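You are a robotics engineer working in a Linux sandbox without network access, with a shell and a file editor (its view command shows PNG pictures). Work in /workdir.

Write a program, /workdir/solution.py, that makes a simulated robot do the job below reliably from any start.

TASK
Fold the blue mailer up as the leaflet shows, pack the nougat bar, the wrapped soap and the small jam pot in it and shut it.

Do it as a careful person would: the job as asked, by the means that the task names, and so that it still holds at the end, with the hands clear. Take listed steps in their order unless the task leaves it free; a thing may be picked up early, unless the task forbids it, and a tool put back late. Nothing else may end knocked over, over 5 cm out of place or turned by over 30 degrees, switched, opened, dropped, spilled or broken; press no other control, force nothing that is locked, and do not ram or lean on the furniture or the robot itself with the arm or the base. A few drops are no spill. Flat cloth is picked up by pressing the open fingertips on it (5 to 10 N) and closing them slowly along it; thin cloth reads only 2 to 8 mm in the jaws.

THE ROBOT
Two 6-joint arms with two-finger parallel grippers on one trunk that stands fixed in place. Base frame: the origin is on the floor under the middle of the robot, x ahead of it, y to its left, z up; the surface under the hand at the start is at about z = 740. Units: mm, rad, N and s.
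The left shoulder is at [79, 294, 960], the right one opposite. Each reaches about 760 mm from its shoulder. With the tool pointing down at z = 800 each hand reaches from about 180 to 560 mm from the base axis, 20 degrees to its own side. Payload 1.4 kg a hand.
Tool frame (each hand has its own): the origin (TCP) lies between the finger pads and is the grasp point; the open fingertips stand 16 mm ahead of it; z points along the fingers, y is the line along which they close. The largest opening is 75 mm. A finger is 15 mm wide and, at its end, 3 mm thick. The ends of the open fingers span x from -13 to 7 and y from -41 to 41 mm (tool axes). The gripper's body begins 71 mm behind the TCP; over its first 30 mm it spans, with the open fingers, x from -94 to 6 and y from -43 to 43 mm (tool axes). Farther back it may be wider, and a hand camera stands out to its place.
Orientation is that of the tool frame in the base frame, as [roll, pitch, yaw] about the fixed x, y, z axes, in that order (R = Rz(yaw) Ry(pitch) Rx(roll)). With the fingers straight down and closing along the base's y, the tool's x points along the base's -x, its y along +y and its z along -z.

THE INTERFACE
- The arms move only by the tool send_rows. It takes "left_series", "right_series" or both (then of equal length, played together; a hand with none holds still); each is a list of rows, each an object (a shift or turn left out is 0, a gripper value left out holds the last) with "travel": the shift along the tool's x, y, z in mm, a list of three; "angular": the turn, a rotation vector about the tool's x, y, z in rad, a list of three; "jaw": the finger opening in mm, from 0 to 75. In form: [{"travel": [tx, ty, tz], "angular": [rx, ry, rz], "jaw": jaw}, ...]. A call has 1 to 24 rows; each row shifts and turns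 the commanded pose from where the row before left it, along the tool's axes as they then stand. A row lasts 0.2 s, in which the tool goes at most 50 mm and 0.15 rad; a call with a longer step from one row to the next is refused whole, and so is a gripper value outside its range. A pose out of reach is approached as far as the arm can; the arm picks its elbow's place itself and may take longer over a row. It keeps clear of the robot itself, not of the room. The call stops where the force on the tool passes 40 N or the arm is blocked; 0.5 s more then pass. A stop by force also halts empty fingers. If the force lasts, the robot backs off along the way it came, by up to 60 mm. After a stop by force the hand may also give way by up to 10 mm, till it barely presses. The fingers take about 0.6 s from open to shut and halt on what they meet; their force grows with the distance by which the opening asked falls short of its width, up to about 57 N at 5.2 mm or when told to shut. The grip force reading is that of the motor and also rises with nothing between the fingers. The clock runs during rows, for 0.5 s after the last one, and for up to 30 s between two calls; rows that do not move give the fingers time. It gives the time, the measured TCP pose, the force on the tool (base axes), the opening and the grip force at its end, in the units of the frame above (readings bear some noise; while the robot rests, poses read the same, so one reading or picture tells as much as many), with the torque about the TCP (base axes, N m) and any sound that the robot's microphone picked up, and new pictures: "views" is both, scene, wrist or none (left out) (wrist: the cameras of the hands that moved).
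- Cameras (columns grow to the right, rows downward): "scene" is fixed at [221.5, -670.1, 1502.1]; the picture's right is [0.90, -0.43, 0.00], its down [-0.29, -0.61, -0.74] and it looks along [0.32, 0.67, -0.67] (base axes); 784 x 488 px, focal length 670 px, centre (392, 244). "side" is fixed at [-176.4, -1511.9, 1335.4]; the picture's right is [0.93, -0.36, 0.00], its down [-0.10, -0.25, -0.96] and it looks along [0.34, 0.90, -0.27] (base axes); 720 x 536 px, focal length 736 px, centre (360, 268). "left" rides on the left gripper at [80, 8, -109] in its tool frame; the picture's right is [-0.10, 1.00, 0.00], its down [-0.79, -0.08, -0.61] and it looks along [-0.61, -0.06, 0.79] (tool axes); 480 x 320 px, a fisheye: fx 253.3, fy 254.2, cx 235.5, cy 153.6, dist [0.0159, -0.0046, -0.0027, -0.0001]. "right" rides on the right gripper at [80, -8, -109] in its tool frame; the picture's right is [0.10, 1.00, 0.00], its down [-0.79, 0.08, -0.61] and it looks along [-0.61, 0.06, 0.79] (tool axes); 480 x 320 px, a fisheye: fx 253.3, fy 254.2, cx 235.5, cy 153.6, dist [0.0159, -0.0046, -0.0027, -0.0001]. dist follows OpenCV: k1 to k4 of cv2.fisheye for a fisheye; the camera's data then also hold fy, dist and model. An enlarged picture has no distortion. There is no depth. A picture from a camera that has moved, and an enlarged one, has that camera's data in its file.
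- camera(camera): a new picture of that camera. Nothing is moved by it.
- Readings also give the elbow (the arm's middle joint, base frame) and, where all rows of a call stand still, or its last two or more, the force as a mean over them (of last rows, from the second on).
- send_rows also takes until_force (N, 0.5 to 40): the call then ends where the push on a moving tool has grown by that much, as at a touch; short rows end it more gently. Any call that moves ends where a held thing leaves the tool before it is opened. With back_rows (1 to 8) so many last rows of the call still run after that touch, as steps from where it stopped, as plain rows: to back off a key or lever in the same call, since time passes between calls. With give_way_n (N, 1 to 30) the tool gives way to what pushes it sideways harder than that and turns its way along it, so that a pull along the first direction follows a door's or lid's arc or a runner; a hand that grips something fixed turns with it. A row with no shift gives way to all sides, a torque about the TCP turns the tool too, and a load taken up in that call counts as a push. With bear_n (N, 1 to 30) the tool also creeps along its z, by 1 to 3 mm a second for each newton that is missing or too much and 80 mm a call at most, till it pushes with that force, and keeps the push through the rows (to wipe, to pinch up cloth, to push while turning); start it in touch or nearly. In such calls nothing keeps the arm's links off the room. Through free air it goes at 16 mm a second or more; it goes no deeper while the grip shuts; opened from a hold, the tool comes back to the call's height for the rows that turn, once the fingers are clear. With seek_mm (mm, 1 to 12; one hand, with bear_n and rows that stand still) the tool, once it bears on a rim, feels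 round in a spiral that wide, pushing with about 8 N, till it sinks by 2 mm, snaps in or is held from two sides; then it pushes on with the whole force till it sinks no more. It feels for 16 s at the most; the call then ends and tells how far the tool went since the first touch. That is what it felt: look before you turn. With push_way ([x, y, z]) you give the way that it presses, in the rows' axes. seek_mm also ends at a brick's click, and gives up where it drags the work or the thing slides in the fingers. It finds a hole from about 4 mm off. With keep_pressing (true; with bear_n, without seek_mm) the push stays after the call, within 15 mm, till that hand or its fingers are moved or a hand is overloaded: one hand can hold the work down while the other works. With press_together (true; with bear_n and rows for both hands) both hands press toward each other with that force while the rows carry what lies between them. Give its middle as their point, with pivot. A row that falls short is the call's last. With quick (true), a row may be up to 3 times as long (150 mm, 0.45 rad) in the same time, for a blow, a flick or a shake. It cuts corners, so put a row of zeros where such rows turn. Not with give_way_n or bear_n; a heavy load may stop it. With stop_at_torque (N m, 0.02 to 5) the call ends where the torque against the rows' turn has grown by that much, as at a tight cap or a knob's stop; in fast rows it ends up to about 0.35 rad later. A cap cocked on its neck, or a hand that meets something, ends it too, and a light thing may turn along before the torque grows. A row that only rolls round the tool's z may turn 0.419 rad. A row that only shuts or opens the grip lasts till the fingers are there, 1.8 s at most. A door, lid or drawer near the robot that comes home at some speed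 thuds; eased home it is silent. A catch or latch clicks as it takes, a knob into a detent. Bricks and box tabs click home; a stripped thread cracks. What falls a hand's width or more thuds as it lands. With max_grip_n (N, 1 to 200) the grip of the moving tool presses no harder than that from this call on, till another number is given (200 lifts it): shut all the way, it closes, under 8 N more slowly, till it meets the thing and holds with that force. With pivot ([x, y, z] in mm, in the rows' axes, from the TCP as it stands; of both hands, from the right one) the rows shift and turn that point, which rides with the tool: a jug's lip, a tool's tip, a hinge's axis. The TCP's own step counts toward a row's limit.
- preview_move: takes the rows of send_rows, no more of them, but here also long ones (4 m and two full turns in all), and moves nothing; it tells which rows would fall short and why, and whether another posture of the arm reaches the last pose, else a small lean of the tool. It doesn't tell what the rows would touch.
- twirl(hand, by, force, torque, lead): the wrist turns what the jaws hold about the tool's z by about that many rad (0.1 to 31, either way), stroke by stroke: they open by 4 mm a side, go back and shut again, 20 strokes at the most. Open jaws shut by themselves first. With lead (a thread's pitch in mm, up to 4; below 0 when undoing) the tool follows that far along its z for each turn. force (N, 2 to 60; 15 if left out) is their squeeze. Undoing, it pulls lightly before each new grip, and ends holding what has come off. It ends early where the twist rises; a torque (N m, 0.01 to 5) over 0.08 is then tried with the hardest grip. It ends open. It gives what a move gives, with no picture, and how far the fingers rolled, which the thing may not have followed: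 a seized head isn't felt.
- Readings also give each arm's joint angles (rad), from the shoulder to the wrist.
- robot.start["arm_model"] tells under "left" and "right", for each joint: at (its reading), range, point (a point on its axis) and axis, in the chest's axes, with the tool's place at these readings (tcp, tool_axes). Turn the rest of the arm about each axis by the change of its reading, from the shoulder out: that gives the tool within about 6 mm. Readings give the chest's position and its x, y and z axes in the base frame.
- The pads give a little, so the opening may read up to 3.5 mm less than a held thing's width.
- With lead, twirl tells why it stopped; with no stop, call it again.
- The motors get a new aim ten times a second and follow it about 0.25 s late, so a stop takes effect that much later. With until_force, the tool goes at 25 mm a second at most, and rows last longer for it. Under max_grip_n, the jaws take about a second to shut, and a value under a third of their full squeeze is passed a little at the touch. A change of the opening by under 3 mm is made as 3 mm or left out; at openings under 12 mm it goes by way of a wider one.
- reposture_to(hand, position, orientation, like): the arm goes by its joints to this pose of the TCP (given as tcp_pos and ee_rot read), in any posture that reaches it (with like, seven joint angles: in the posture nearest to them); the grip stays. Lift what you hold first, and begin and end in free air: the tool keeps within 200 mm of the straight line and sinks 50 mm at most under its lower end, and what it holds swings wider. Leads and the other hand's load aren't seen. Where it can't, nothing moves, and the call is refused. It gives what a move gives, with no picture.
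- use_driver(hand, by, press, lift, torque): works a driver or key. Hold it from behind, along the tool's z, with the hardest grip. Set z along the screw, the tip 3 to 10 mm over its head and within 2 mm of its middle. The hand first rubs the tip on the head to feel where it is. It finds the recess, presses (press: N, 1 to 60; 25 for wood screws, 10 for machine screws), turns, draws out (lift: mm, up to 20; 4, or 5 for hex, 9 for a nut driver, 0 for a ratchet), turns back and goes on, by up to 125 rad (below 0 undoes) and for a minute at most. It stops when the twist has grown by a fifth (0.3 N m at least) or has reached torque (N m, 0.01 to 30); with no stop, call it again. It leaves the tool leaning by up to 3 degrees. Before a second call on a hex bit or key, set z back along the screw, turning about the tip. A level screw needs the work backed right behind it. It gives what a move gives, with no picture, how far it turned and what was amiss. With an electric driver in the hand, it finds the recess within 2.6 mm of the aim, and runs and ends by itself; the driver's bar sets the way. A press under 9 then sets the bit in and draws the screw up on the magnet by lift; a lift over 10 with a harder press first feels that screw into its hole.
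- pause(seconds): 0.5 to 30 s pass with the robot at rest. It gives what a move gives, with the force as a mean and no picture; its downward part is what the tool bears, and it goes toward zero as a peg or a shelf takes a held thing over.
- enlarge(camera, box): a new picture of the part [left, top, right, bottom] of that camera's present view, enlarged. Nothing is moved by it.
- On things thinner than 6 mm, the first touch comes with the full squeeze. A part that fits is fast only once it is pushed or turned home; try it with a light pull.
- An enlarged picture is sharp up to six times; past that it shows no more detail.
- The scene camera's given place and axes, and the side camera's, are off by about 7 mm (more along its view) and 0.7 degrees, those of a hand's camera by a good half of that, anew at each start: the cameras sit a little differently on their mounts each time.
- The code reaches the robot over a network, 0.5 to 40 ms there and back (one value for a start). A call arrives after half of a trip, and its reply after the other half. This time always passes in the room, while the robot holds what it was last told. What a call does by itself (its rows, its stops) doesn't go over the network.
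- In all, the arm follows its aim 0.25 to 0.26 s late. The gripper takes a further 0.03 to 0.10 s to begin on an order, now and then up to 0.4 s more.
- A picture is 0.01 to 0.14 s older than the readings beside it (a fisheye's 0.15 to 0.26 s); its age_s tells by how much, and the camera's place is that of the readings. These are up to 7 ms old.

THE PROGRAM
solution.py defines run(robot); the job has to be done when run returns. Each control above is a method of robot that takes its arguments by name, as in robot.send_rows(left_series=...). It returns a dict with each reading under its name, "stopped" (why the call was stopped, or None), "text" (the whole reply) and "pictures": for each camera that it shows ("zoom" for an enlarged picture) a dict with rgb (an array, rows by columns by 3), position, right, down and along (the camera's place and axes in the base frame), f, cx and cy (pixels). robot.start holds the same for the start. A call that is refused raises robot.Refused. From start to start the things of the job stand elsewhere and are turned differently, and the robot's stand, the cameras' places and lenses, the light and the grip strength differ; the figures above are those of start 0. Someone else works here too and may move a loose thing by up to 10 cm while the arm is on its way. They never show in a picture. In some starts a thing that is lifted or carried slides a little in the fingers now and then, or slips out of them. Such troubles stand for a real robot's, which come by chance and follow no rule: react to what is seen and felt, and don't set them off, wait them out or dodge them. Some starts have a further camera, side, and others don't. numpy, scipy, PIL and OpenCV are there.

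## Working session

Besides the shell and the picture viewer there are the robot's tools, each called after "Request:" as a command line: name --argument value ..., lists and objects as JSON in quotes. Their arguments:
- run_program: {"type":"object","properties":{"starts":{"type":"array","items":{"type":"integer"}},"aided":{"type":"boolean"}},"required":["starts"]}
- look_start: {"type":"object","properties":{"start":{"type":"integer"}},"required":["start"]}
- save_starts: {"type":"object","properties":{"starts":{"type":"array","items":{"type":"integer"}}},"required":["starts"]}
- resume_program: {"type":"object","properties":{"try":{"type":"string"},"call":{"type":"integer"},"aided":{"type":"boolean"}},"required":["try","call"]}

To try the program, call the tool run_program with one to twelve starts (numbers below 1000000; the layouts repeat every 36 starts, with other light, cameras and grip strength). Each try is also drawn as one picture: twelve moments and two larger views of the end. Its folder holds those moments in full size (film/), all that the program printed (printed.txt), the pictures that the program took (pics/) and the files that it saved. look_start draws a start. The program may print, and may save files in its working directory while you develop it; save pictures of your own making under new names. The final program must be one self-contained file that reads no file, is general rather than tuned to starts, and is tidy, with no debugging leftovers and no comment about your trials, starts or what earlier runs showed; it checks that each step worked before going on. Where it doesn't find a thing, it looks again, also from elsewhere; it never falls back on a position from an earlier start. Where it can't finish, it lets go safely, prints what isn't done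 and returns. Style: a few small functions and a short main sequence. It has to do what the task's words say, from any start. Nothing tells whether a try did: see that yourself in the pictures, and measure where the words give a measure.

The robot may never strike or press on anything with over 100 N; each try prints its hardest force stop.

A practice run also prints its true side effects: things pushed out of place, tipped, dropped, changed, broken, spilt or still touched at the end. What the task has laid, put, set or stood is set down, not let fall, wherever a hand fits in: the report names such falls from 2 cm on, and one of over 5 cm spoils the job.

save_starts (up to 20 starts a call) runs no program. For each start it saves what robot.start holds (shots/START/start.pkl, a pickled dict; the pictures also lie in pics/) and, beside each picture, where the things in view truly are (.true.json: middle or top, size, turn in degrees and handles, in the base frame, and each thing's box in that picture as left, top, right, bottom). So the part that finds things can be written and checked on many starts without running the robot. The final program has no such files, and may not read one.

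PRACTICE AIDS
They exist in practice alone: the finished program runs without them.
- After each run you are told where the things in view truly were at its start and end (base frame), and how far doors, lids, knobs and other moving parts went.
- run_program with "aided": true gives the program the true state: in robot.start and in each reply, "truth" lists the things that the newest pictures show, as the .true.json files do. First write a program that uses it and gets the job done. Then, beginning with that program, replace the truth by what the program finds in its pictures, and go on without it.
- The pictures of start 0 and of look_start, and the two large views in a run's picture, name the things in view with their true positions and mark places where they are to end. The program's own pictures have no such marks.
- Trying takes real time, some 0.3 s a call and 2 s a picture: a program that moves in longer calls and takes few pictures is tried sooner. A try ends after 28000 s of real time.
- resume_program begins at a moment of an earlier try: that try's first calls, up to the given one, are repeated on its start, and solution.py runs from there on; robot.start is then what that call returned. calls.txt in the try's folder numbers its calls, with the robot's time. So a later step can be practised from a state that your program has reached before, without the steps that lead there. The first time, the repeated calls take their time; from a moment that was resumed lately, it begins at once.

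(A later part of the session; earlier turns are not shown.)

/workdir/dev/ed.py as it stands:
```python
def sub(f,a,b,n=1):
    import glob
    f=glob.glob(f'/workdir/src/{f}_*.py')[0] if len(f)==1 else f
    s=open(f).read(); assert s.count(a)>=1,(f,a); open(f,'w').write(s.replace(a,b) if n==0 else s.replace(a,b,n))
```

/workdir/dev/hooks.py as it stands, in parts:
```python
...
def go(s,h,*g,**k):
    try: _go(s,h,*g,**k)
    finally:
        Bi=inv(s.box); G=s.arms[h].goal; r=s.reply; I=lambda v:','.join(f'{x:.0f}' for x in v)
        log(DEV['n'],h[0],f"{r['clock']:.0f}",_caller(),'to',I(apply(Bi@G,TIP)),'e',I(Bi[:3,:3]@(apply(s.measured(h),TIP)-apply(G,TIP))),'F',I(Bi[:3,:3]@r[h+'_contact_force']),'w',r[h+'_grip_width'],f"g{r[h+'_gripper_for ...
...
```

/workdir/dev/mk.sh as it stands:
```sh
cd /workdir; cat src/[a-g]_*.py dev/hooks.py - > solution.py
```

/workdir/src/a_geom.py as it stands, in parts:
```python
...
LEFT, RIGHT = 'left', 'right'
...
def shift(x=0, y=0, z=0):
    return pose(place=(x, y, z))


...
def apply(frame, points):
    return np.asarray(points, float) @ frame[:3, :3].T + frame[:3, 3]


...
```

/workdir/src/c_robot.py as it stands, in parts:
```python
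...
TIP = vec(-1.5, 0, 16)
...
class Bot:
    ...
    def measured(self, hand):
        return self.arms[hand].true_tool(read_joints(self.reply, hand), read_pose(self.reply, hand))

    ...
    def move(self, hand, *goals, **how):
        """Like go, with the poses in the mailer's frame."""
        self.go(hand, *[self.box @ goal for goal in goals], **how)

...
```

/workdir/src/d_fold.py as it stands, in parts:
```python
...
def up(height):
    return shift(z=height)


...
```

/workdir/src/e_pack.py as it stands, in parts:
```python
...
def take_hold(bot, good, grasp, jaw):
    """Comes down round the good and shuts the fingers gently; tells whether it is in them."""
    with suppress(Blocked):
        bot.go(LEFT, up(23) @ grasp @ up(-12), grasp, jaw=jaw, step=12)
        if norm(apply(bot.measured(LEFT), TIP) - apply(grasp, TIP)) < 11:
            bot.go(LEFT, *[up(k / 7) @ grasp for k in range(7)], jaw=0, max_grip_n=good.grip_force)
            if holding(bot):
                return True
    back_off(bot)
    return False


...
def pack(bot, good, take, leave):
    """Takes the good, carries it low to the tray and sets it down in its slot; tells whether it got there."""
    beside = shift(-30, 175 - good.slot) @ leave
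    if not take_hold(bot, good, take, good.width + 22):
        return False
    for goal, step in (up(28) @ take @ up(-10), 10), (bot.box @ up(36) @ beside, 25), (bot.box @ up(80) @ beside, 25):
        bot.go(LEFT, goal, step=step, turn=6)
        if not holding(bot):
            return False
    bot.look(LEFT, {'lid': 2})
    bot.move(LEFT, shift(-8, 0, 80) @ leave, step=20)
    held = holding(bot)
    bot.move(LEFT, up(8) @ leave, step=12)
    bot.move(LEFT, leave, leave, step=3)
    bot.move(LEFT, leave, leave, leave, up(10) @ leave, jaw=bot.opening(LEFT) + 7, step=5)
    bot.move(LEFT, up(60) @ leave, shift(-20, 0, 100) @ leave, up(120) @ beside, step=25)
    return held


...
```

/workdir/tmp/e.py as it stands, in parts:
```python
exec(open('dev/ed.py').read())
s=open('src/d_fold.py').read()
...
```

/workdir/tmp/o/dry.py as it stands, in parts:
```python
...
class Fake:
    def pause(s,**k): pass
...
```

```bash
cd /workdir; python3 - <<'E'
exec(open('dev/ed.py').read())
sub('e','''    with suppress(Blocked):
        bot.go(LEFT, up(23) @ grasp @ up(-12), grasp, jaw=jaw, step=12)
        if norm(apply(bot.measured(LEFT), TIP) - apply(grasp, TIP)) < 11:
''','''    def arrived():
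        return norm(apply(bot.measured(LEFT), TIP) - apply(grasp, TIP)) < 11

    with suppress(Blocked):
        bot.go(LEFT, up(23) @ grasp @ up(-12), grasp, jaw=jaw, step=12)
        if not arrived():
            bot.reply = bot.robot.pause(seconds=2)
        if arrived():
''')
sub('e',"    bot.move(LEFT, up(8) @ leave, step=12)","    bot.move(LEFT, shift(0, 4, 30) @ leave, shift(0, 4, 16) @ leave, up(13) @ leave, up(8) @ leave, step=12)")
E
for s in 182 183 214 207; do echo == $s; sed -n '/SAVED take_front/,/SAVED crease/p' runs/084_start$s/log.txt | grep -E "slide_blank to .*,1 |LOOK|TEXT|pry_front to -7[89].*g[1-9]|pry_front to -82|pinch_front" | cut -c1-170; done
```

```text
== 182
68 r 76 slide_blank to -0,-190,6 e 0,-2,1 F -2,0,3 w 56.1 g0 |  [333,-110,0] y1 t0
69 r 77 slide_blank to -0,-190,1 e -0,-2,-0 F -3,-0,13 w 56.1 g0 |  [333,-110,1] y1 t0
70 r 78 slide_blank to -0,-190,1 e -5,-1,-0 F -7,-1,9 w 56.1 g0 |  [341,-110,1] y2 t0
  LOOK 1 r refind_blank n=209/226 d [-0.  0.  6.  1. -3. -0.] box 351,-113,2.5 f=0.4(0.0) | 343,-110,1] y3 t0
  LOOK 2 r hover_at_front n=113/178 d [ 1. -0.  0. -0.  1.  0.] box 351,-112,2.5 f=0.1(0.0) | 343,-110,1] y3 t0
83 r 97 pry_front to -82,-25,0 e -3,-1,-3 F -3,4,29 w 67.3 g6 |  [341,-110,0] y3 t0
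84 r 100 pry_front to -78,-25,19 e 3,0,-4 F -1,4,26 w 64.4 g9 | fw=38 [341,-111,0] y3 t0
  LOOK 3 r hover_at_front n=109/174 d [-0. -0. -0.  0. -0.  0.] box 351,-112,2.4 f=14.2(13.1) | 343,-110,1] y3 t0
92 r 113 pry_front to -82,-25,-0 e -4,-2,-2 F -2,1,29 w 65.0 g13 | fw=13 [341,-111,0] y3 t0
93 r 115 pry_front to -78,-25,18 e 1,0,-4 F -4,1,19 w 56.8 g12 | fw=46 [344,-110,0] y3 t0
  LOOK 4 r hover_at_front n=107/173 d [-0. -0.  1.  4. -0. -0.] box 355,-112,2.8 f=19.2(17.8) | 346,-110,1] y3 t0
   TEXT 98 right hand out of reach, approached as far as the arm can: row 3 (row 3: the arm would meet the robot's body; short by 27.0 mm and 0.0 rad)
99 r 121 pinch_front to -98,-25,6 e 1,-0,-0 F 1,-0,3 w 38.9 g0 | fw=18 [346,-110,1] y3 t0
100 r 122 pinch_front to -93,-25,5 e 0,-0,-0 F -3,-1,1 w 38.9 g0 | fw=18 [346,-110,1] y3 t0
104 r 129 pinch_front to -58,-25,44 e 1,-2,-2 F -4,-1,2 w 3.0 g19 | fw=85 [348,-110,1] y4 t0
  LOOK 5 r pinch_front n=84/154 d [ 0.  1.  1.  1. -0. -0.] box 356,-113,3.0 f=87.0(84.8) | 348,-110,1] y4 t0
== 183
68 r 77 slide_blank to 0,-190,6 e 0,-1,2 F -2,-1,1 w 56.0 g0 |  [326,-225,0] y9 t0
69 r 78 slide_blank to 0,-190,1 e -2,0,0 F -1,1,13 w 56.0 g0 |  [326,-225,1] y9 t0
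70 r 79 slide_blank to -0,-190,1 e -6,3,0 F -7,2,9 w 56.0 g0 |  [333,-225,1] y10 t0
  LOOK 1 r refind_blank n=200/234 d [-0. -0. -5.  1.  0. -1.] box 331,-224,10.5 f=-0.2(0.0) | 334,-225,1] y11 t0
  LOOK 2 r hover_at_front n=113/177 d [ 0. -0. -0.  1. -0.  1.] box 332,-224,10.4 f=-0.7(0.0) | 334,-225,1] y11 t0
83 r 99 pry_front to -82,-25,-0 e -3,3,-1 F -4,3,23 w 66.3 g14 |  [333,-225,0] y11 t0
  LOOK 3 r hover_at_front n=113/177 d [ 0. -0.  1.  3.  1. -0.] box 335,-223,10.6 f=10.2(9.8) | 337,-224,1] y11 t0
92 r 116 pry_front to -82,-25,-0 e -3,2,-2 F -4,1,24 w 65.2 g13 | fw=10 [336,-224,0] y11 t0
93 r 118 pry_front to -78,-25,19 e 1,2,-3 F -4,1,19 w 56.4 g14 | fw=44 [339,-224,0] y11 t0
  LOOK 4 r hover_at_front n=109/173 d [-0. -0.  1.  9.  0. -0.] box 344,-221,10.9 f=16.8(15.1) | 346,-222,1] y11 t0
101 r 132 pry_front to -82,-25,-0 e -2,2,-2 F -2,2,24 w 63.8 g9 | fw=15 [345,-222,0] y11 t0
102 r 134 pry_front to -78,-25,18 e 0,2,-3 F -4,2,19 w 55.1 g11 | fw=50 [346,-222,0] y11 t0
  LOOK 5 r hover_at_front n=110/173 d [ 0.  0. -0.  4.  1.  0.] box 348,-220,10.9 f=17.9(17.1) | 350,-221,1] y11 t0
   TEXT 107 right hand out of reach, approached as far as the arm can: row 2 (row 2: the arm would meet the robot's body; short by 4.0 mm and 0.052 rad)
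108 r 140 pinch_front to -99,-25,6 e 0,1,1 F 1,-1,3 w 38.7 g0 | fw=17 [350,-221,1] y11 t0
109 r 141 pinch_front to -94,-25,5 e -0,-1,0 F -2,-1,3 w 38.7 g0 | fw=17 [350,-221,1] y11 t0
113 r 147 pinch_front to -58,-25,46 e -1,-2,-1 F -5,-0,2 w 2.9 g20 | fw=85 [350,-221,1] y11 t1
  LOOK 6 r pinch_front n=83/153 d [ 0.  0.  0. -0. -0.  0.] box 348,-220,10.9 f=87.0(85.1) | 350,-221,1] y11 t1
== 214
  LOOK 1 r hover_at_front n=106/174 d [-0.  0. -0.  1.  0. -0.] box 352,-269,12.2 f=0.1(0.0) | 350,-266,0] y13 t0
74 r 88 pry_front to -82,-25,-0 e -6,3,-3 F -3,3,29 w 68.3 g10 |  [350,-266,0] y13 t0
  LOOK 2 r hover_at_front n=102/170 d [ 0. -0. -1.  0. -1. -0.] box 352,-271,12.0 f=8.8(8.2) | 350,-266,1] y13 t0
83 r 105 pry_front to -82,-25,-0 e -5,1,-3 F -3,3,29 w 67.2 g12 | fw=8 [350,-266,0] y13 t0
   TEXT 84 stopped in row 9 (right hand): the force on the tool passed its limit at 40 N (the readings are from after the stop); the commanded pose is now the me
  LOOK 3 r hover_at_front n=102/172 d [-0.  0.  0.  2.  1.  0.] box 354,-270,12.1 f=9.7(10.0) | 352,-266,1] y13 t0
94 r 122 pry_front to -82,-25,-0 e -4,4,-2 F -5,1,25 w 67.8 g13 | fw=10 [352,-266,0] y13 t0
   TEXT 95 stopped in row 10 (right hand): the force on the tool passed its limit at 40 N (the readings are from after the stop); the commanded pose is now the m
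95 r 125 pry_front to -82,-22,21 e 0,0,0 F -1,1,2 w 56.4 g0 | fw=17 [357,-264,1] y13 t0
  LOOK 4 r hover_at_front n=104/169 d [-0.  0.  1.  5.  1.  0.] box 359,-268,12.3 f=16.0(16.9) | 357,-265,1] y13 t0
105 r 140 pry_front to -82,-25,-0 e -2,4,-3 F -3,1,25 w 66.4 g7 | fw=17 [357,-264,0] y13 t0
106 r 143 pry_front to -78,-25,19 e 1,4,-3 F 1,-1,17 w 56.7 g5 | fw=54 [358,-264,0] y13 t0
  LOOK 5 r hover_at_front n=98/167 d [ 0. -0. -1.  3. -2.  0.] box 362,-269,12.1 f=25.0(24.7) | 360,-264,1] y13 t0
111 r 148 pinch_front to -94,-25,7 e -1,-3,2 F 0,1,3 w 40.8 g0 | fw=25 [360,-264,1] y13 t0
112 r 149 pinch_front to -89,-25,5 e -2,-1,1 F -2,-2,2 w 40.8 g0 | fw=25 [360,-264,1] y13 t0
116 r 156 pinch_front to -58,-25,38 e -2,0,-1 F -3,1,1 w 3.0 g11 | fw=82 bw=4 [359,-264,5] y12 t4
  LOOK 6 r pinch_front n=78/114 d [ 1.  0. -1. -1.  0.  0.] box 361,-269,11.8 f=87.0(82.0) | 359,-264,5] y12 t4
== 207
69 r 78 slide_blank to 0,-190,1 e -3,3,-2 F -3,4,16 w 55.8 g0 |  [424,-146,1] y50 t0
70 r 82 slide_blank to 0,-190,1 e 7,-8,-1 F 7,0,11 w 55.8 g0 |  [410,-196,1] y33 t0
  LOOK 1 r refind_blank n=224/254 d [-0. -0. -5.  0.  3. -0.] box 409,-197,31.2 f=-1.0(0.0) | 406,-196,1] y31 t0
  LOOK 2 r hover_at_front n=117/171 d [ 0.  1. -1. -1. -2.  0.] box 409,-199,31.0 f=-0.3(0.0) | 406,-196,1] y31 t0
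83 r 102 pry_front to -82,-25,-0 e -6,4,-5 F -3,2,26 w 64.3 g11 |  [406,-196,1] y31 t0
84 r 105 pry_front to -78,-25,18 e 1,3,-4 F -1,1,25 w 60.5 g8 | fw=36 [406,-196,0] y31 t0
  LOOK 3 r hover_at_front n=111/169 d [ 0. -0.  0.  1. -0.  0.] box 410,-199,31.1 f=12.3(12.1) | 406,-195,1] y31 t0
92 r 118 pry_front to -82,-25,-0 e -6,5,-6 F -4,1,28 w 62.6 g12 | fw=12 [406,-195,1] y31 t0
93 r 122 pry_front to -78,-25,18 e 2,3,-4 F 0,1,26 w 59.5 g8 | fw=49 [406,-195,0] y31 t0
  LOOK 4 r hover_at_front n=108/169 d [ 0. -0.  0.  0.  0.  0.] box 410,-198,31.1 f=20.5(20.4) | 407,-195,1] y32 t0
98 r 127 pinch_front to -97,-25,7 e -0,0,0 F -1,-0,2 w 39.8 g0 | fw=20 [407,-195,1] y32 t0
99 r 128 pinch_front to -92,-25,5 e -1,1,-0 F -2,-0,2 w 39.8 g0 | fw=20 [407,-195,1] y32 t0
   TEXT 102 stopped in row 2 (right hand): the force on the tool passed its limit at 40 N (the readings are from after the stop); the commanded pose is now the me
  LOOK 5 r hover_at_front n=105/156 d [-0.  0.  5. 19. -4. -0.] box 428,-191,32.7 f=20.7(20.8) | 425,-188,0] y33 t0
  LOOK 6 r refind_blank n=209/236 d [-0. -0.  0.  1. -1. -0.] box 427,-190,32.7 f=20.2(20.8) | 425,-188,0] y33 t0
  LOOK 7 r hover_at_front n=107/167 d [-0.  0.  0.  1. -1.  0.] box 428,-191,32.7 f=21.0(20.8) | 425,-188,0] y33 t0
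117 r 150 pinch_front to -97,-25,7 e 1,-1,2 F 2,-1,0 w 39.8 g0 | fw=21 [425,-188,0] y33 t0
118 r 151 pinch_front to -92,-25,5 e -1,0,0 F -2,1,1 w 39.8 g0 | fw=21 [425,-188,0] y33 t0
122 r 158 pinch_front to -58,-25,42 e 1,0,-1 F -4,1,1 w 3.1 g16 | fw=85 [427,-188,1] y33 t0
  LOOK 8 r pinch_front n=80/113 d [ 0.  0.  2.  1.  0. -0.] box 429,-190,33.2 f=87.0(84.7) | 427,-188,1] y33 t0
```

```bash
cd /workdir; python3 tmp/d7.py 1; python3 tmp/d4.py 1 24; sh dev/mk.sh <<'E'
run=whole
E
```

```text
park:194l=0.09q4 regrasp_front:184r=0.08body regrasp_front:187r=0.12body squeeze_wing:24r=0.09q4
HH fold_ears:245l=25 fold_ears:246l=20 fold_ears:247l=25 fold_ears:253l=29 squeeze_side:344l=26 fold_tuck:54r=23 fold_tuck:57r=16 leave_wing:15l=20
24 ['jam  32', 'DRAG soap lean25 at0,-5 m0 cam89', 'soap 32', 'DRAG noug lean54 at18,0 m12 cam22', 'noug 32'] [] [] 5
```

Request:
run_program --starts '[216,217,220,221,222,223,224,226,227,228,229,251]' --aided true

```text
start 216: the program ran to its end; ended at 491 s after 314 calls; force stops 0; side effects: none; picture: runs/086_start216/film.png
truly, at the start (base frame, mm): blue mailer middle [346.0, -114.0, 741.0], turned -109.0 degrees; nougat bar middle [480.0, 195.0, 748.0], turned 162.0 degrees; blue mailer inside top [350.0, -116.0, 743.0], turned -109.0 degrees; wrapped soap middle [369.0, 214.0, 750.0], turned 94.0 degrees; small jam pot middle [298.0, 192.0, 755.0], turned 128.0 degrees; blue mailer front wall middle [264.0, -86.0, 741.0], turned to 0.0 degrees (shut 90.0, open 0.0); blue mailer right front ear middle [228.0, -195.0, 741.0], turned to -0.0 degrees (shut 90.0, open 0.0); blue mailer right outer wall middle [306.0, -232.0, 741.0], turned to -0.0 degrees (shut 90.0, open 0.0); blue mailer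 back wall middle [429.0, -143.0, 741.0], turned to -0.0 degrees (shut 90.0, open 0.0); blue mailer left front ear middle [302.0, 22.0, 741.0], turned to -0.0 degrees (shut 90.0, open 0.0); blue mailer left outer wall middle [386.0, 3.0, 741.0], turned to -0.0 degrees (shut 90.0, open 0.0); blue mailer right wall top middle [295.0, -264.0, 741.0], turned to 0.0 degrees (shut 90.0, open 0.0); blue mailer right back ear middle [390.0, -251.0, 741.0], turned to 0.0 degrees (shut 90.0, open 0.0); blue mailer left wall top middle [397.0, 35.0, 741.0], turned to 0.0 degrees (shut 90.0, open 0.0); blue mailer left back ear middle [464.0, -34.0, 741.0], turned to 0.0 degrees (shut 90.0, open 0.0); blue mailer left inner wall middle [408.0, 66.0, 741.0], turned to 0.0 degrees (shut 90.0, open 0.0)
truly, at the end (base frame, mm): blue mailer right wall top middle [388.0, -180.0, 803.0], turned to 82.0 degrees (shut 90.0, open 0.0); blue mailer right outer wall middle [388.0, -183.0, 772.0], turned to 89.6 degrees (shut 90.0, open 0.0); blue mailer right inner wall middle [388.0, -176.0, 773.0], turned to 97.3 degrees (shut 90.0, open 0.0); blue mailer right lid wing middle [388.0, -170.0, 778.0], turned to 94.3 degrees (shut 90.0, open 0.0); blue mailer lid middle [389.0, -90.0, 801.0], turned to 90.7 degrees (shut 90.0, open 0.0); blue mailer front wall middle [331.0, -89.0, 772.0], turned to 89.1 degrees (shut 90.0, open 0.0); blue mailer tuck flap middle [334.0, -89.0, 772.0], turned to 88.9 degrees (shut 90.0, open 0.0); blue mailer back wall middle [444.0, -90.0, 772.0], turned to 91.3 degrees (shut 90.0, open 0.0); blue mailer left wall top middle [389.0, 1.0, 803.0], turned to 80.2 degrees (shut 90.0, open 0.0); blue mailer left lid wing middle [389.0, -13.0, 779.0], turned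 to 103.1 degrees (shut 90.0, open 0.0); blue mailer left outer wall middle [389.0, 4.0, 772.0], turned to 89.6 degrees (shut 90.0, open 0.0)
truly, parts that move: blue mailer front wall turns from 90 (shut) to 0 (open) degrees: 0 at the start, 0 to 138.3 on the way, 89.1 at the end; blue mailer right front ear turns from 90 (shut) to 0 (open) degrees: -0 at the start, -2.8 to 172 on the way, 89.5 at the end; blue mailer right outer wall turns from 90 (shut) to 0 (open) degrees: -0 at the start, -1.2 to 90.4 on the way, 89.6 at the end; blue mailer back wall turns from 90 (shut) to 0 (open) degrees: -0 at the start, -2 to 92.1 on the way, 91.3 at the end; blue mailer left front ear turns from 90 (shut) to 0 (open) degrees: -0 at the start, -2.9 to 164.8 on the way, 89.5 at the end; blue mailer left outer wall turns from 90 (shut) to 0 (open) degrees: -0 at the start, -5.7 to 90.5 on the way, 89.6 at the end; blue mailer right wall top turns from 90 (shut) to 0 (open) degrees: 0 at the start, 0 to 98.9 on the way, 82 at the end; blue mailer right back ear turns from 90 (shut) to 0 (open) degrees: 0 at the start, -1.3 to 172 on the way, 89.5 at the end
The mailer is folded, packed and shut.

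start 217: the program ran to its end; ended at 481 s after 308 calls; force stops 0; side effects: none; picture: runs/086_start217/film.png
truly, at the start (base frame, mm): blue mailer middle [357.0, -116.0, 741.0], turned -90.0 degrees; nougat bar middle [606.0, 113.0, 748.0], turned 103.0 degrees; blue mailer inside top [361.0, -116.0, 743.0], turned -90.0 degrees; wrapped soap middle [484.0, 109.0, 750.0], turned -23.0 degrees; small jam pot middle [332.0, 160.0, 755.0], turned -97.0 degrees; blue mailer front wall middle [270.0, -116.0, 741.0], turned to 0.0 degrees (shut 90.0, open 0.0); blue mailer left front ear middle [272.0, -1.0, 741.0], turned to -0.0 degrees (shut 90.0, open 0.0); blue mailer left outer wall middle [358.0, 8.0, 741.0], turned to -0.0 degrees (shut 90.0, open 0.0); blue mailer back wall middle [444.0, -117.0, 741.0], turned to -0.0 degrees (shut 90.0, open 0.0); blue mailer right front ear middle [271.0, -231.0, 741.0], turned to -0.0 degrees (shut 90.0, open 0.0); blue mailer right outer wall middle [356.0, -240.0, 741.0], turned to -0.0 degrees (shut 90.0, open 0.0); blue mailer left wall top middle [358.0, 42.0, 741.0], turned to 0.0 degrees (shut 90.0, open 0.0); blue mailer left back ear middle [443.0, -2.0, 741.0], turned to 0.0 degrees (shut 90.0, open 0.0); blue mailer right wall top middle [356.0, -274.0, 741.0], turned to 0.0 degrees (shut 90.0, open 0.0); blue mailer left inner wall middle [358.0, 75.0, 741.0], turned to 0.0 degrees (shut 90.0, open 0.0); blue mailer right back ear middle [442.0, -232.0, 741.0], turned to 0.0 degrees (shut 90.0, open 0.0)
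truly, at the end (base frame, mm): blue mailer middle [389.0, -87.0, 741.0], turned -91.0 degrees; blue mailer right wall top middle [387.0, -177.0, 803.0], turned to 81.7 degrees (shut 90.0, open 0.0); blue mailer right outer wall middle [387.0, -180.0, 772.0], turned to 89.6 degrees (shut 90.0, open 0.0); blue mailer right inner wall middle [387.0, -173.0, 773.0], turned to 97.5 degrees (shut 90.0, open 0.0); blue mailer right lid wing middle [387.0, -168.0, 780.0], turned to 93.1 degrees (shut 90.0, open 0.0); blue mailer lid middle [389.0, -87.0, 802.0], turned to 89.1 degrees (shut 90.0, open 0.0); blue mailer tuck flap middle [335.0, -86.0, 775.0], turned to 90.5 degrees (shut 90.0, open 0.0); blue mailer front wall middle [332.0, -86.0, 772.0], turned to 89.1 degrees (shut 90.0, open 0.0); blue mailer back wall middle [445.0, -88.0, 772.0], turned to 91.3 degrees (shut 90.0, open 0.0); blue mailer left wall top middle [391.0, 3.0, 803.0], turned to 79.6 degrees (shut 90.0, open 0.0); blue mailer left lid wing middle [390.0, -10.0, 780.0], turned to 103.2 degrees (shut 90.0, open 0.0); blue mailer left outer wall middle [391.0, 7.0, 772.0], turned to 89.6 degrees (shut 90.0, open 0.0)
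truly, parts that move: blue mailer front wall turns from 90 (shut) to 0 (open) degrees: 0 at the start, 0 to 138 on the way, 89.1 at the end; blue mailer left front ear turns from 90 (shut) to 0 (open) degrees: -0 at the start, -3 to 165.8 on the way, 89.5 at the end; blue mailer left outer wall turns from 90 (shut) to 0 (open) degrees: -0 at the start, -5.8 to 90.5 on the way, 89.6 at the end; blue mailer back wall turns from 90 (shut) to 0 (open) degrees: -0 at the start, -2 to 91.5 on the way, 91.3 at the end; blue mailer right front ear turns from 90 (shut) to 0 (open) degrees: -0 at the start, -3.1 to 172 on the way, 89.5 at the end; blue mailer right outer wall turns from 90 (shut) to 0 (open) degrees: -0 at the start, -1 to 90.4 on the way, 89.6 at the end; blue mailer left wall top turns from 90 (shut) to 0 (open) degrees: 0 at the start, -1.5 to 80.3 on the way, 79.6 at the end; blue mailer left back ear turns from 90 (shut) to 0 (open) degrees: 0 at the start, -1.8 to 172 on the way, 89.5 at the end
The mailer is folded, packed and shut.

start 220: the program ran to its end; ended at 519 s after 341 calls; force stops 1, the hardest at 40 N; side effects: none; picture: runs/086_start220/film.png
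truly, at the start (base frame, mm): blue mailer middle [441.0, -288.0, 741.0], turned -115.0 degrees; nougat bar middle [515.0, 36.0, 748.0], turned 166.0 degrees; blue mailer inside top [445.0, -290.0, 743.0], turned -115.0 degrees; wrapped soap middle [416.0, -19.0, 750.0], turned 17.0 degrees; small jam pot middle [340.0, 20.0, 755.0], turned 104.0 degrees; blue mailer right front ear middle [315.0, -356.0, 741.0], turned to -0.0 degrees (shut 90.0, open 0.0); blue mailer front wall middle [362.0, -251.0, 741.0], turned to 0.0 degrees (shut 90.0, open 0.0); blue mailer right outer wall middle [389.0, -400.0, 741.0], turned to -0.0 degrees (shut 90.0, open 0.0); blue mailer right wall top middle [374.0, -431.0, 741.0], turned to 0.0 degrees (shut 90.0, open 0.0); blue mailer right inner wall middle [360.0, -461.0, 741.0], turned to 0.0 degrees (shut 90.0, open 0.0); blue mailer right back ear middle [470.0, -428.0, 741.0], turned to 0.0 degrees (shut 90.0, open 0.0); blue mailer back wall middle [520.0, -325.0, 741.0], turned to -0.0 degrees (shut 90.0, open 0.0); blue mailer left front ear middle [412.0, -148.0, 741.0], turned to -0.0 degrees (shut 90.0, open 0.0); blue mailer left outer wall middle [493.0, -175.0, 741.0], turned to -0.0 degrees (shut 90.0, open 0.0); blue mailer left wall top middle [507.0, -145.0, 741.0], turned to 0.0 degrees (shut 90.0, open 0.0); blue mailer right lid wing middle [554.0, -456.0, 741.0], turned to 0.0 degrees (shut 90.0, open 0.0)
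truly, at the end (base frame, mm): blue mailer middle [388.0, -87.0, 741.0], turned -91.0 degrees; blue mailer right wall top middle [386.0, -177.0, 803.0], turned to 82.3 degrees (shut 90.0, open 0.0); blue mailer right outer wall middle [386.0, -180.0, 772.0], turned to 89.6 degrees (shut 90.0, open 0.0); blue mailer right inner wall middle [387.0, -173.0, 773.0], turned to 97.0 degrees (shut 90.0, open 0.0); blue mailer right lid wing middle [387.0, -167.0, 779.0], turned to 93.9 degrees (shut 90.0, open 0.0); blue mailer lid middle [388.0, -87.0, 801.0], turned to 89.8 degrees (shut 90.0, open 0.0); blue mailer tuck flap middle [334.0, -86.0, 773.0], turned to 89.8 degrees (shut 90.0, open 0.0); blue mailer front wall middle [331.0, -86.0, 772.0], turned to 89.1 degrees (shut 90.0, open 0.0); blue mailer back wall middle [444.0, -88.0, 772.0], turned to 91.3 degrees (shut 90.0, open 0.0); blue mailer left wall top middle [389.0, 3.0, 803.0], turned to 79.6 degrees (shut 90.0, open 0.0); blue mailer left lid wing middle [389.0, -10.0, 780.0], turned to 103.3 degrees (shut 90.0, open 0.0); blue mailer left outer wall middle [389.0, 7.0, 772.0], turned to 89.6 degrees (shut 90.0, open 0.0)
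truly, parts that move: blue mailer right front ear turns from 90 (shut) to 0 (open) degrees: -0 at the start, -3.1 to 172 on the way, 89.5 at the end; blue mailer front wall turns from 90 (shut) to 0 (open) degrees: 0 at the start, 0 to 138.6 on the way, 89.1 at the end; blue mailer right outer wall turns from 90 (shut) to 0 (open) degrees: -0 at the start, -1.4 to 90.4 on the way, 89.6 at the end; blue mailer right wall top turns from 90 (shut) to 0 (open) degrees: 0 at the start, 0 to 99.1 on the way, 82.3 at the end; blue mailer right inner wall turns from 90 (shut) to 0 (open) degrees: 0 at the start, 0 to 107.4 on the way, 97 at the end; blue mailer right back ear turns from 90 (shut) to 0 (open) degrees: 0 at the start, -1.2 to 172 on the way, 89.5 at the end; blue mailer back wall turns from 90 (shut) to 0 (open) degrees: -0 at the start, -1.5 to 91.3 on the way, 91.3 at the end; blue mailer left front ear turns from 90 (shut) to 0 (open) degrees: -0 at the start, -3.1 to 164.8 on the way, 89.5 at the end
The mailer is folded, packed and shut.

start 221: the program ran to its end; ended at 596 s after 378 calls; force stops 2, the hardest at 40 N; side effects: none; picture: runs/086_start221/film.png
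truly, at the start (base frame, mm): blue mailer middle [448.0, -145.0, 741.0], turned -76.0 degrees; nougat bar middle [642.0, 175.0, 748.0], turned -28.0 degrees; blue mailer inside top [452.0, -144.0, 743.0], turned -76.0 degrees; wrapped soap middle [467.0, 172.0, 750.0], turned 91.0 degrees; small jam pot middle [606.0, 101.0, 755.0], turned 90.0 degrees; blue mailer left front ear middle [338.0, -54.0, 741.0], turned to -0.0 degrees (shut 90.0, open 0.0); blue mailer front wall middle [364.0, -166.0, 741.0], turned to 0.0 degrees (shut 90.0, open 0.0); blue mailer left outer wall middle [419.0, -25.0, 741.0], turned to -0.0 degrees (shut 90.0, open 0.0); blue mailer left inner wall middle [403.0, 41.0, 741.0], turned to 0.0 degrees (shut 90.0, open 0.0); blue mailer left wall top middle [411.0, 8.0, 741.0], turned to 0.0 degrees (shut 90.0, open 0.0); blue mailer right front ear middle [393.0, -277.0, 741.0], turned to -0.0 degrees (shut 90.0, open 0.0); blue mailer left back ear middle [504.0, -13.0, 741.0], turned to 0.0 degrees (shut 90.0, open 0.0); blue mailer back wall middle [533.0, -124.0, 741.0], turned to -0.0 degrees (shut 90.0, open 0.0); blue mailer right outer wall middle [478.0, -265.0, 741.0], turned to -0.0 degrees (shut 90.0, open 0.0); blue mailer right wall top middle [486.0, -298.0, 741.0], turned to 0.0 degrees (shut 90.0, open 0.0); blue mailer right back ear middle [559.0, -236.0, 741.0], turned to 0.0 degrees (shut 90.0, open 0.0)
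truly, at the end (base frame, mm): blue mailer right wall top middle [406.0, -170.0, 803.0], turned to 81.0 degrees (shut 90.0, open 0.0); blue mailer right outer wall middle [406.0, -173.0, 772.0], turned to 89.6 degrees (shut 90.0, open 0.0); blue mailer right inner wall middle [406.0, -166.0, 774.0], turned to 98.2 degrees (shut 90.0, open 0.0); blue mailer right lid wing middle [406.0, -160.0, 779.0], turned to 92.7 degrees (shut 90.0, open 0.0); blue mailer lid middle [407.0, -79.0, 801.0], turned to 90.3 degrees (shut 90.0, open 0.0); blue mailer tuck flap middle [353.0, -79.0, 772.0], turned to 89.3 degrees (shut 90.0, open 0.0); blue mailer front wall middle [350.0, -79.0, 772.0], turned to 89.1 degrees (shut 90.0, open 0.0); blue mailer back wall middle [463.0, -80.0, 772.0], turned to 91.3 degrees (shut 90.0, open 0.0); blue mailer left wall top middle [408.0, 11.0, 803.0], turned to 79.9 degrees (shut 90.0, open 0.0); blue mailer left outer wall middle [408.0, 14.0, 772.0], turned to 89.6 degrees (shut 90.0, open 0.0); blue mailer left lid wing middle [408.0, -3.0, 779.0], turned to 103.3 degrees (shut 90.0, open 0.0); blue mailer left inner wall middle [408.0, 7.0, 774.0], turned to 99.4 degrees (shut 90.0, open 0.0)
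truly, parts that move: blue mailer left front ear turns from 90 (shut) to 0 (open) degrees: -0 at the start, -3.2 to 165.7 on the way, 89.5 at the end; blue mailer front wall turns from 90 (shut) to 0 (open) degrees: 0 at the start, 0 to 138.7 on the way, 89.1 at the end; blue mailer left outer wall turns from 90 (shut) to 0 (open) degrees: -0 at the start, -4.6 to 90.5 on the way, 89.6 at the end; blue mailer left inner wall turns from 90 (shut) to 0 (open) degrees: 0 at the start, -0.2 to 124.3 on the way, 99.4 at the end; blue mailer left wall top turns from 90 (shut) to 0 (open) degrees: 0 at the start, -0.6 to 80.6 on the way, 79.9 at the end; blue mailer right front ear turns from 90 (shut) to 0 (open) degrees: -0 at the start, -3.3 to 172 on the way, 89.5 at the end; blue mailer left back ear turns from 90 (shut) to 0 (open) degrees: 0 at the start, -1.3 to 172 on the way, 89.5 at the end; blue mailer back wall turns from 90 (shut) to 0 (open) degrees: -0 at the start, -0.9 to 92.3 on the way, 91.3 at the end
The mailer is folded, packed and shut.

start 222: the program ran to its end; ended at 540 s after 346 calls; force stops 0; side effects: none; picture: runs/086_start222/film.png
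truly, at the start (base frame, mm): blue mailer middle [442.0, -148.0, 741.0], turned -97.0 degrees; nougat bar middle [647.0, 109.0, 748.0], turned 25.0 degrees; blue mailer inside top [446.0, -148.0, 743.0], turned -97.0 degrees; wrapped soap middle [545.0, 145.0, 750.0], turned 156.0 degrees; small jam pot middle [462.0, 127.0, 755.0], turned -52.0 degrees; blue mailer front wall middle [356.0, -137.0, 741.0], turned to -0.0 degrees (shut 90.0, open 0.0); blue mailer right front ear middle [343.0, -251.0, 741.0], turned to -0.0 degrees (shut 90.0, open 0.0); blue mailer right outer wall middle [426.0, -271.0, 741.0], turned to -0.0 degrees (shut 90.0, open 0.0); blue mailer right wall top middle [422.0, -304.0, 741.0], turned to 0.0 degrees (shut 90.0, open 0.0); blue mailer left front ear middle [372.0, -23.0, 741.0], turned to -0.0 degrees (shut 90.0, open 0.0); blue mailer right inner wall middle [418.0, -337.0, 741.0], turned to 0.0 degrees (shut 90.0, open 0.0); blue mailer left inner wall middle [466.0, 42.0, 741.0], turned to 0.0 degrees (shut 90.0, open 0.0); blue mailer back wall middle [529.0, -159.0, 741.0], turned to -0.0 degrees (shut 90.0, open 0.0); blue mailer left outer wall middle [458.0, -25.0, 741.0], turned to -0.0 degrees (shut 90.0, open 0.0); blue mailer right back ear middle [513.0, -272.0, 741.0], turned to 0.0 degrees (shut 90.0, open 0.0); blue mailer left wall top middle [462.0, 9.0, 741.0], turned to -0.0 degrees (shut 90.0, open 0.0)
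truly, at the end (base frame, mm): blue mailer right wall top middle [389.0, -178.0, 803.0], turned to 81.6 degrees (shut 90.0, open 0.0); blue mailer right outer wall middle [389.0, -181.0, 772.0], turned to 89.6 degrees (shut 90.0, open 0.0); blue mailer right inner wall middle [389.0, -174.0, 774.0], turned to 97.7 degrees (shut 90.0, open 0.0); blue mailer right lid wing middle [389.0, -169.0, 780.0], turned to 92.4 degrees (shut 90.0, open 0.0); blue mailer lid middle [390.0, -88.0, 802.0], turned to 89.3 degrees (shut 90.0, open 0.0); blue mailer tuck flap middle [336.0, -87.0, 774.0], turned to 90.4 degrees (shut 90.0, open 0.0); blue mailer front wall middle [333.0, -87.0, 772.0], turned to 89.1 degrees (shut 90.0, open 0.0); blue mailer back wall middle [446.0, -88.0, 772.0], turned to 91.3 degrees (shut 90.0, open 0.0); blue mailer left wall top middle [390.0, 3.0, 803.0], turned to 83.2 degrees (shut 90.0, open 0.0); blue mailer left lid wing middle [390.0, -11.0, 780.0], turned to 103.3 degrees (shut 90.0, open 0.0); blue mailer left outer wall middle [390.0, 6.0, 772.0], turned to 89.6 degrees (shut 90.0, open 0.0)
truly, parts that move: blue mailer front wall turns from 90 (shut) to 0 (open) degrees: -0 at the start, -0 to 138.4 on the way, 89.1 at the end; blue mailer right front ear turns from 90 (shut) to 0 (open) degrees: -0 at the start, -3 to 172 on the way, 89.5 at the end; blue mailer right outer wall turns from 90 (shut) to 0 (open) degrees: -0 at the start, -1.3 to 90.4 on the way, 89.6 at the end; blue mailer right wall top turns from 90 (shut) to 0 (open) degrees: 0 at the start, -0.1 to 99.1 on the way, 81.6 at the end; blue mailer left front ear turns from 90 (shut) to 0 (open) degrees: -0 at the start, -3 to 163.5 on the way, 89.5 at the end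; blue mailer right inner wall turns from 90 (shut) to 0 (open) degrees: 0 at the start, 0 to 107.9 on the way, 97.7 at the end; blue mailer left inner wall turns from 90 (shut) to 0 (open) degrees: 0 at the start, -0.5 to 124.6 on the way, 96.1 at the end; blue mailer back wall turns from 90 (shut) to 0 (open) degrees: -0 at the start, -1.6 to 92.4 on the way, 91.3 at the end
The mailer is folded, packed and shut.

start 223: the program ran to its end; ended at 550 s after 358 calls; force stops 0; side effects: none; picture: runs/086_start223/film.png
truly, at the start (base frame, mm): blue mailer middle [463.0, -234.0, 741.0], turned -98.0 degrees; nougat bar middle [375.0, 46.0, 748.0], turned 15.0 degrees; blue mailer inside top [467.0, -235.0, 743.0], turned -98.0 degrees; wrapped soap middle [508.0, 44.0, 750.0], turned -66.0 degrees; small jam pot middle [357.0, 123.0, 755.0], turned -169.0 degrees; blue mailer front wall middle [377.0, -222.0, 741.0], turned to 0.0 degrees (shut 90.0, open 0.0); blue mailer right front ear middle [362.0, -336.0, 741.0], turned to -0.0 degrees (shut 90.0, open 0.0); blue mailer left front ear middle [394.0, -108.0, 741.0], turned to -0.0 degrees (shut 90.0, open 0.0); blue mailer right outer wall middle [445.0, -357.0, 741.0], turned to -0.0 degrees (shut 90.0, open 0.0); blue mailer left outer wall middle [481.0, -112.0, 741.0], turned to -0.0 degrees (shut 90.0, open 0.0); blue mailer right wall top middle [440.0, -391.0, 741.0], turned to 0.0 degrees (shut 90.0, open 0.0); blue mailer left wall top middle [485.0, -78.0, 741.0], turned to 0.0 degrees (shut 90.0, open 0.0); blue mailer back wall middle [549.0, -247.0, 741.0], turned to -0.0 degrees (shut 90.0, open 0.0); blue mailer right inner wall middle [435.0, -423.0, 741.0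], turned to 0.0 degrees (shut 90.0, open 0.0); blue mailer left inner wall middle [490.0, -45.0, 741.0], turned to 0.0 degrees (shut 90.0, open 0.0); blue mailer right back ear middle [531.0, -360.0, 741.0], turned to 0.0 degrees (shut 90.0, open 0.0)
truly, at the end (base frame, mm): blue mailer right wall top middle [408.0, -165.0, 803.0], turned to 80.9 degrees (shut 90.0, open 0.0); blue mailer right outer wall middle [409.0, -168.0, 772.0], turned to 89.6 degrees (shut 90.0, open 0.0); blue mailer right lid wing middle [407.0, -156.0, 780.0], turned to 92.3 degrees (shut 90.0, open 0.0); blue mailer right inner wall middle [408.0, -161.0, 774.0], turned to 98.3 degrees (shut 90.0, open 0.0); blue mailer tuck flap middle [350.0, -77.0, 776.0], turned to 91.3 degrees (shut 90.0, open 0.0); blue mailer front wall middle [347.0, -78.0, 772.0], turned to 89.1 degrees (shut 90.0, open 0.0); blue mailer lid middle [404.0, -75.0, 803.0], turned to 88.3 degrees (shut 90.0, open 0.0); blue mailer back wall middle [460.0, -72.0, 772.0], turned to 91.3 degrees (shut 90.0, open 0.0); blue mailer left wall top middle [400.0, 15.0, 803.0], turned to 80.4 degrees (shut 90.0, open 0.0); blue mailer left lid wing middle [400.0, 2.0, 781.0], turned to 103.3 degrees (shut 90.0, open 0.0); blue mailer left outer wall middle [400.0, 18.0, 772.0], turned to 89.6 degrees (shut 90.0, open 0.0)
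truly, parts that move: blue mailer front wall turns from 90 (shut) to 0 (open) degrees: 0 at the start, 0 to 137.5 on the way, 89.1 at the end; blue mailer right front ear turns from 90 (shut) to 0 (open) degrees: -0 at the start, -1.9 to 172 on the way, 89.5 at the end; blue mailer left front ear turns from 90 (shut) to 0 (open) degrees: -0 at the start, -1.9 to 166.4 on the way, 89.5 at the end; blue mailer right outer wall turns from 90 (shut) to 0 (open) degrees: -0 at the start, -1.4 to 90.4 on the way, 89.6 at the end; blue mailer left outer wall turns from 90 (shut) to 0 (open) degrees: -0 at the start, -3.6 to 90.5 on the way, 89.6 at the end; blue mailer right wall top turns from 90 (shut) to 0 (open) degrees: 0 at the start, 0 to 99.2 on the way, 80.9 at the end; blue mailer left wall top turns from 90 (shut) to 0 (open) degrees: 0 at the start, -0.6 to 80.5 on the way, 80.4 at the end; blue mailer back wall turns from 90 (shut) to 0 (open) degrees: -0 at the start, -1.2 to 91.3 on the way, 91.3 at the end
The mailer is folded, packed and shut.

start 224: the program ran to its end; ended at 538 s after 342 calls; force stops 0; side effects: none; picture: runs/086_start224/film.png
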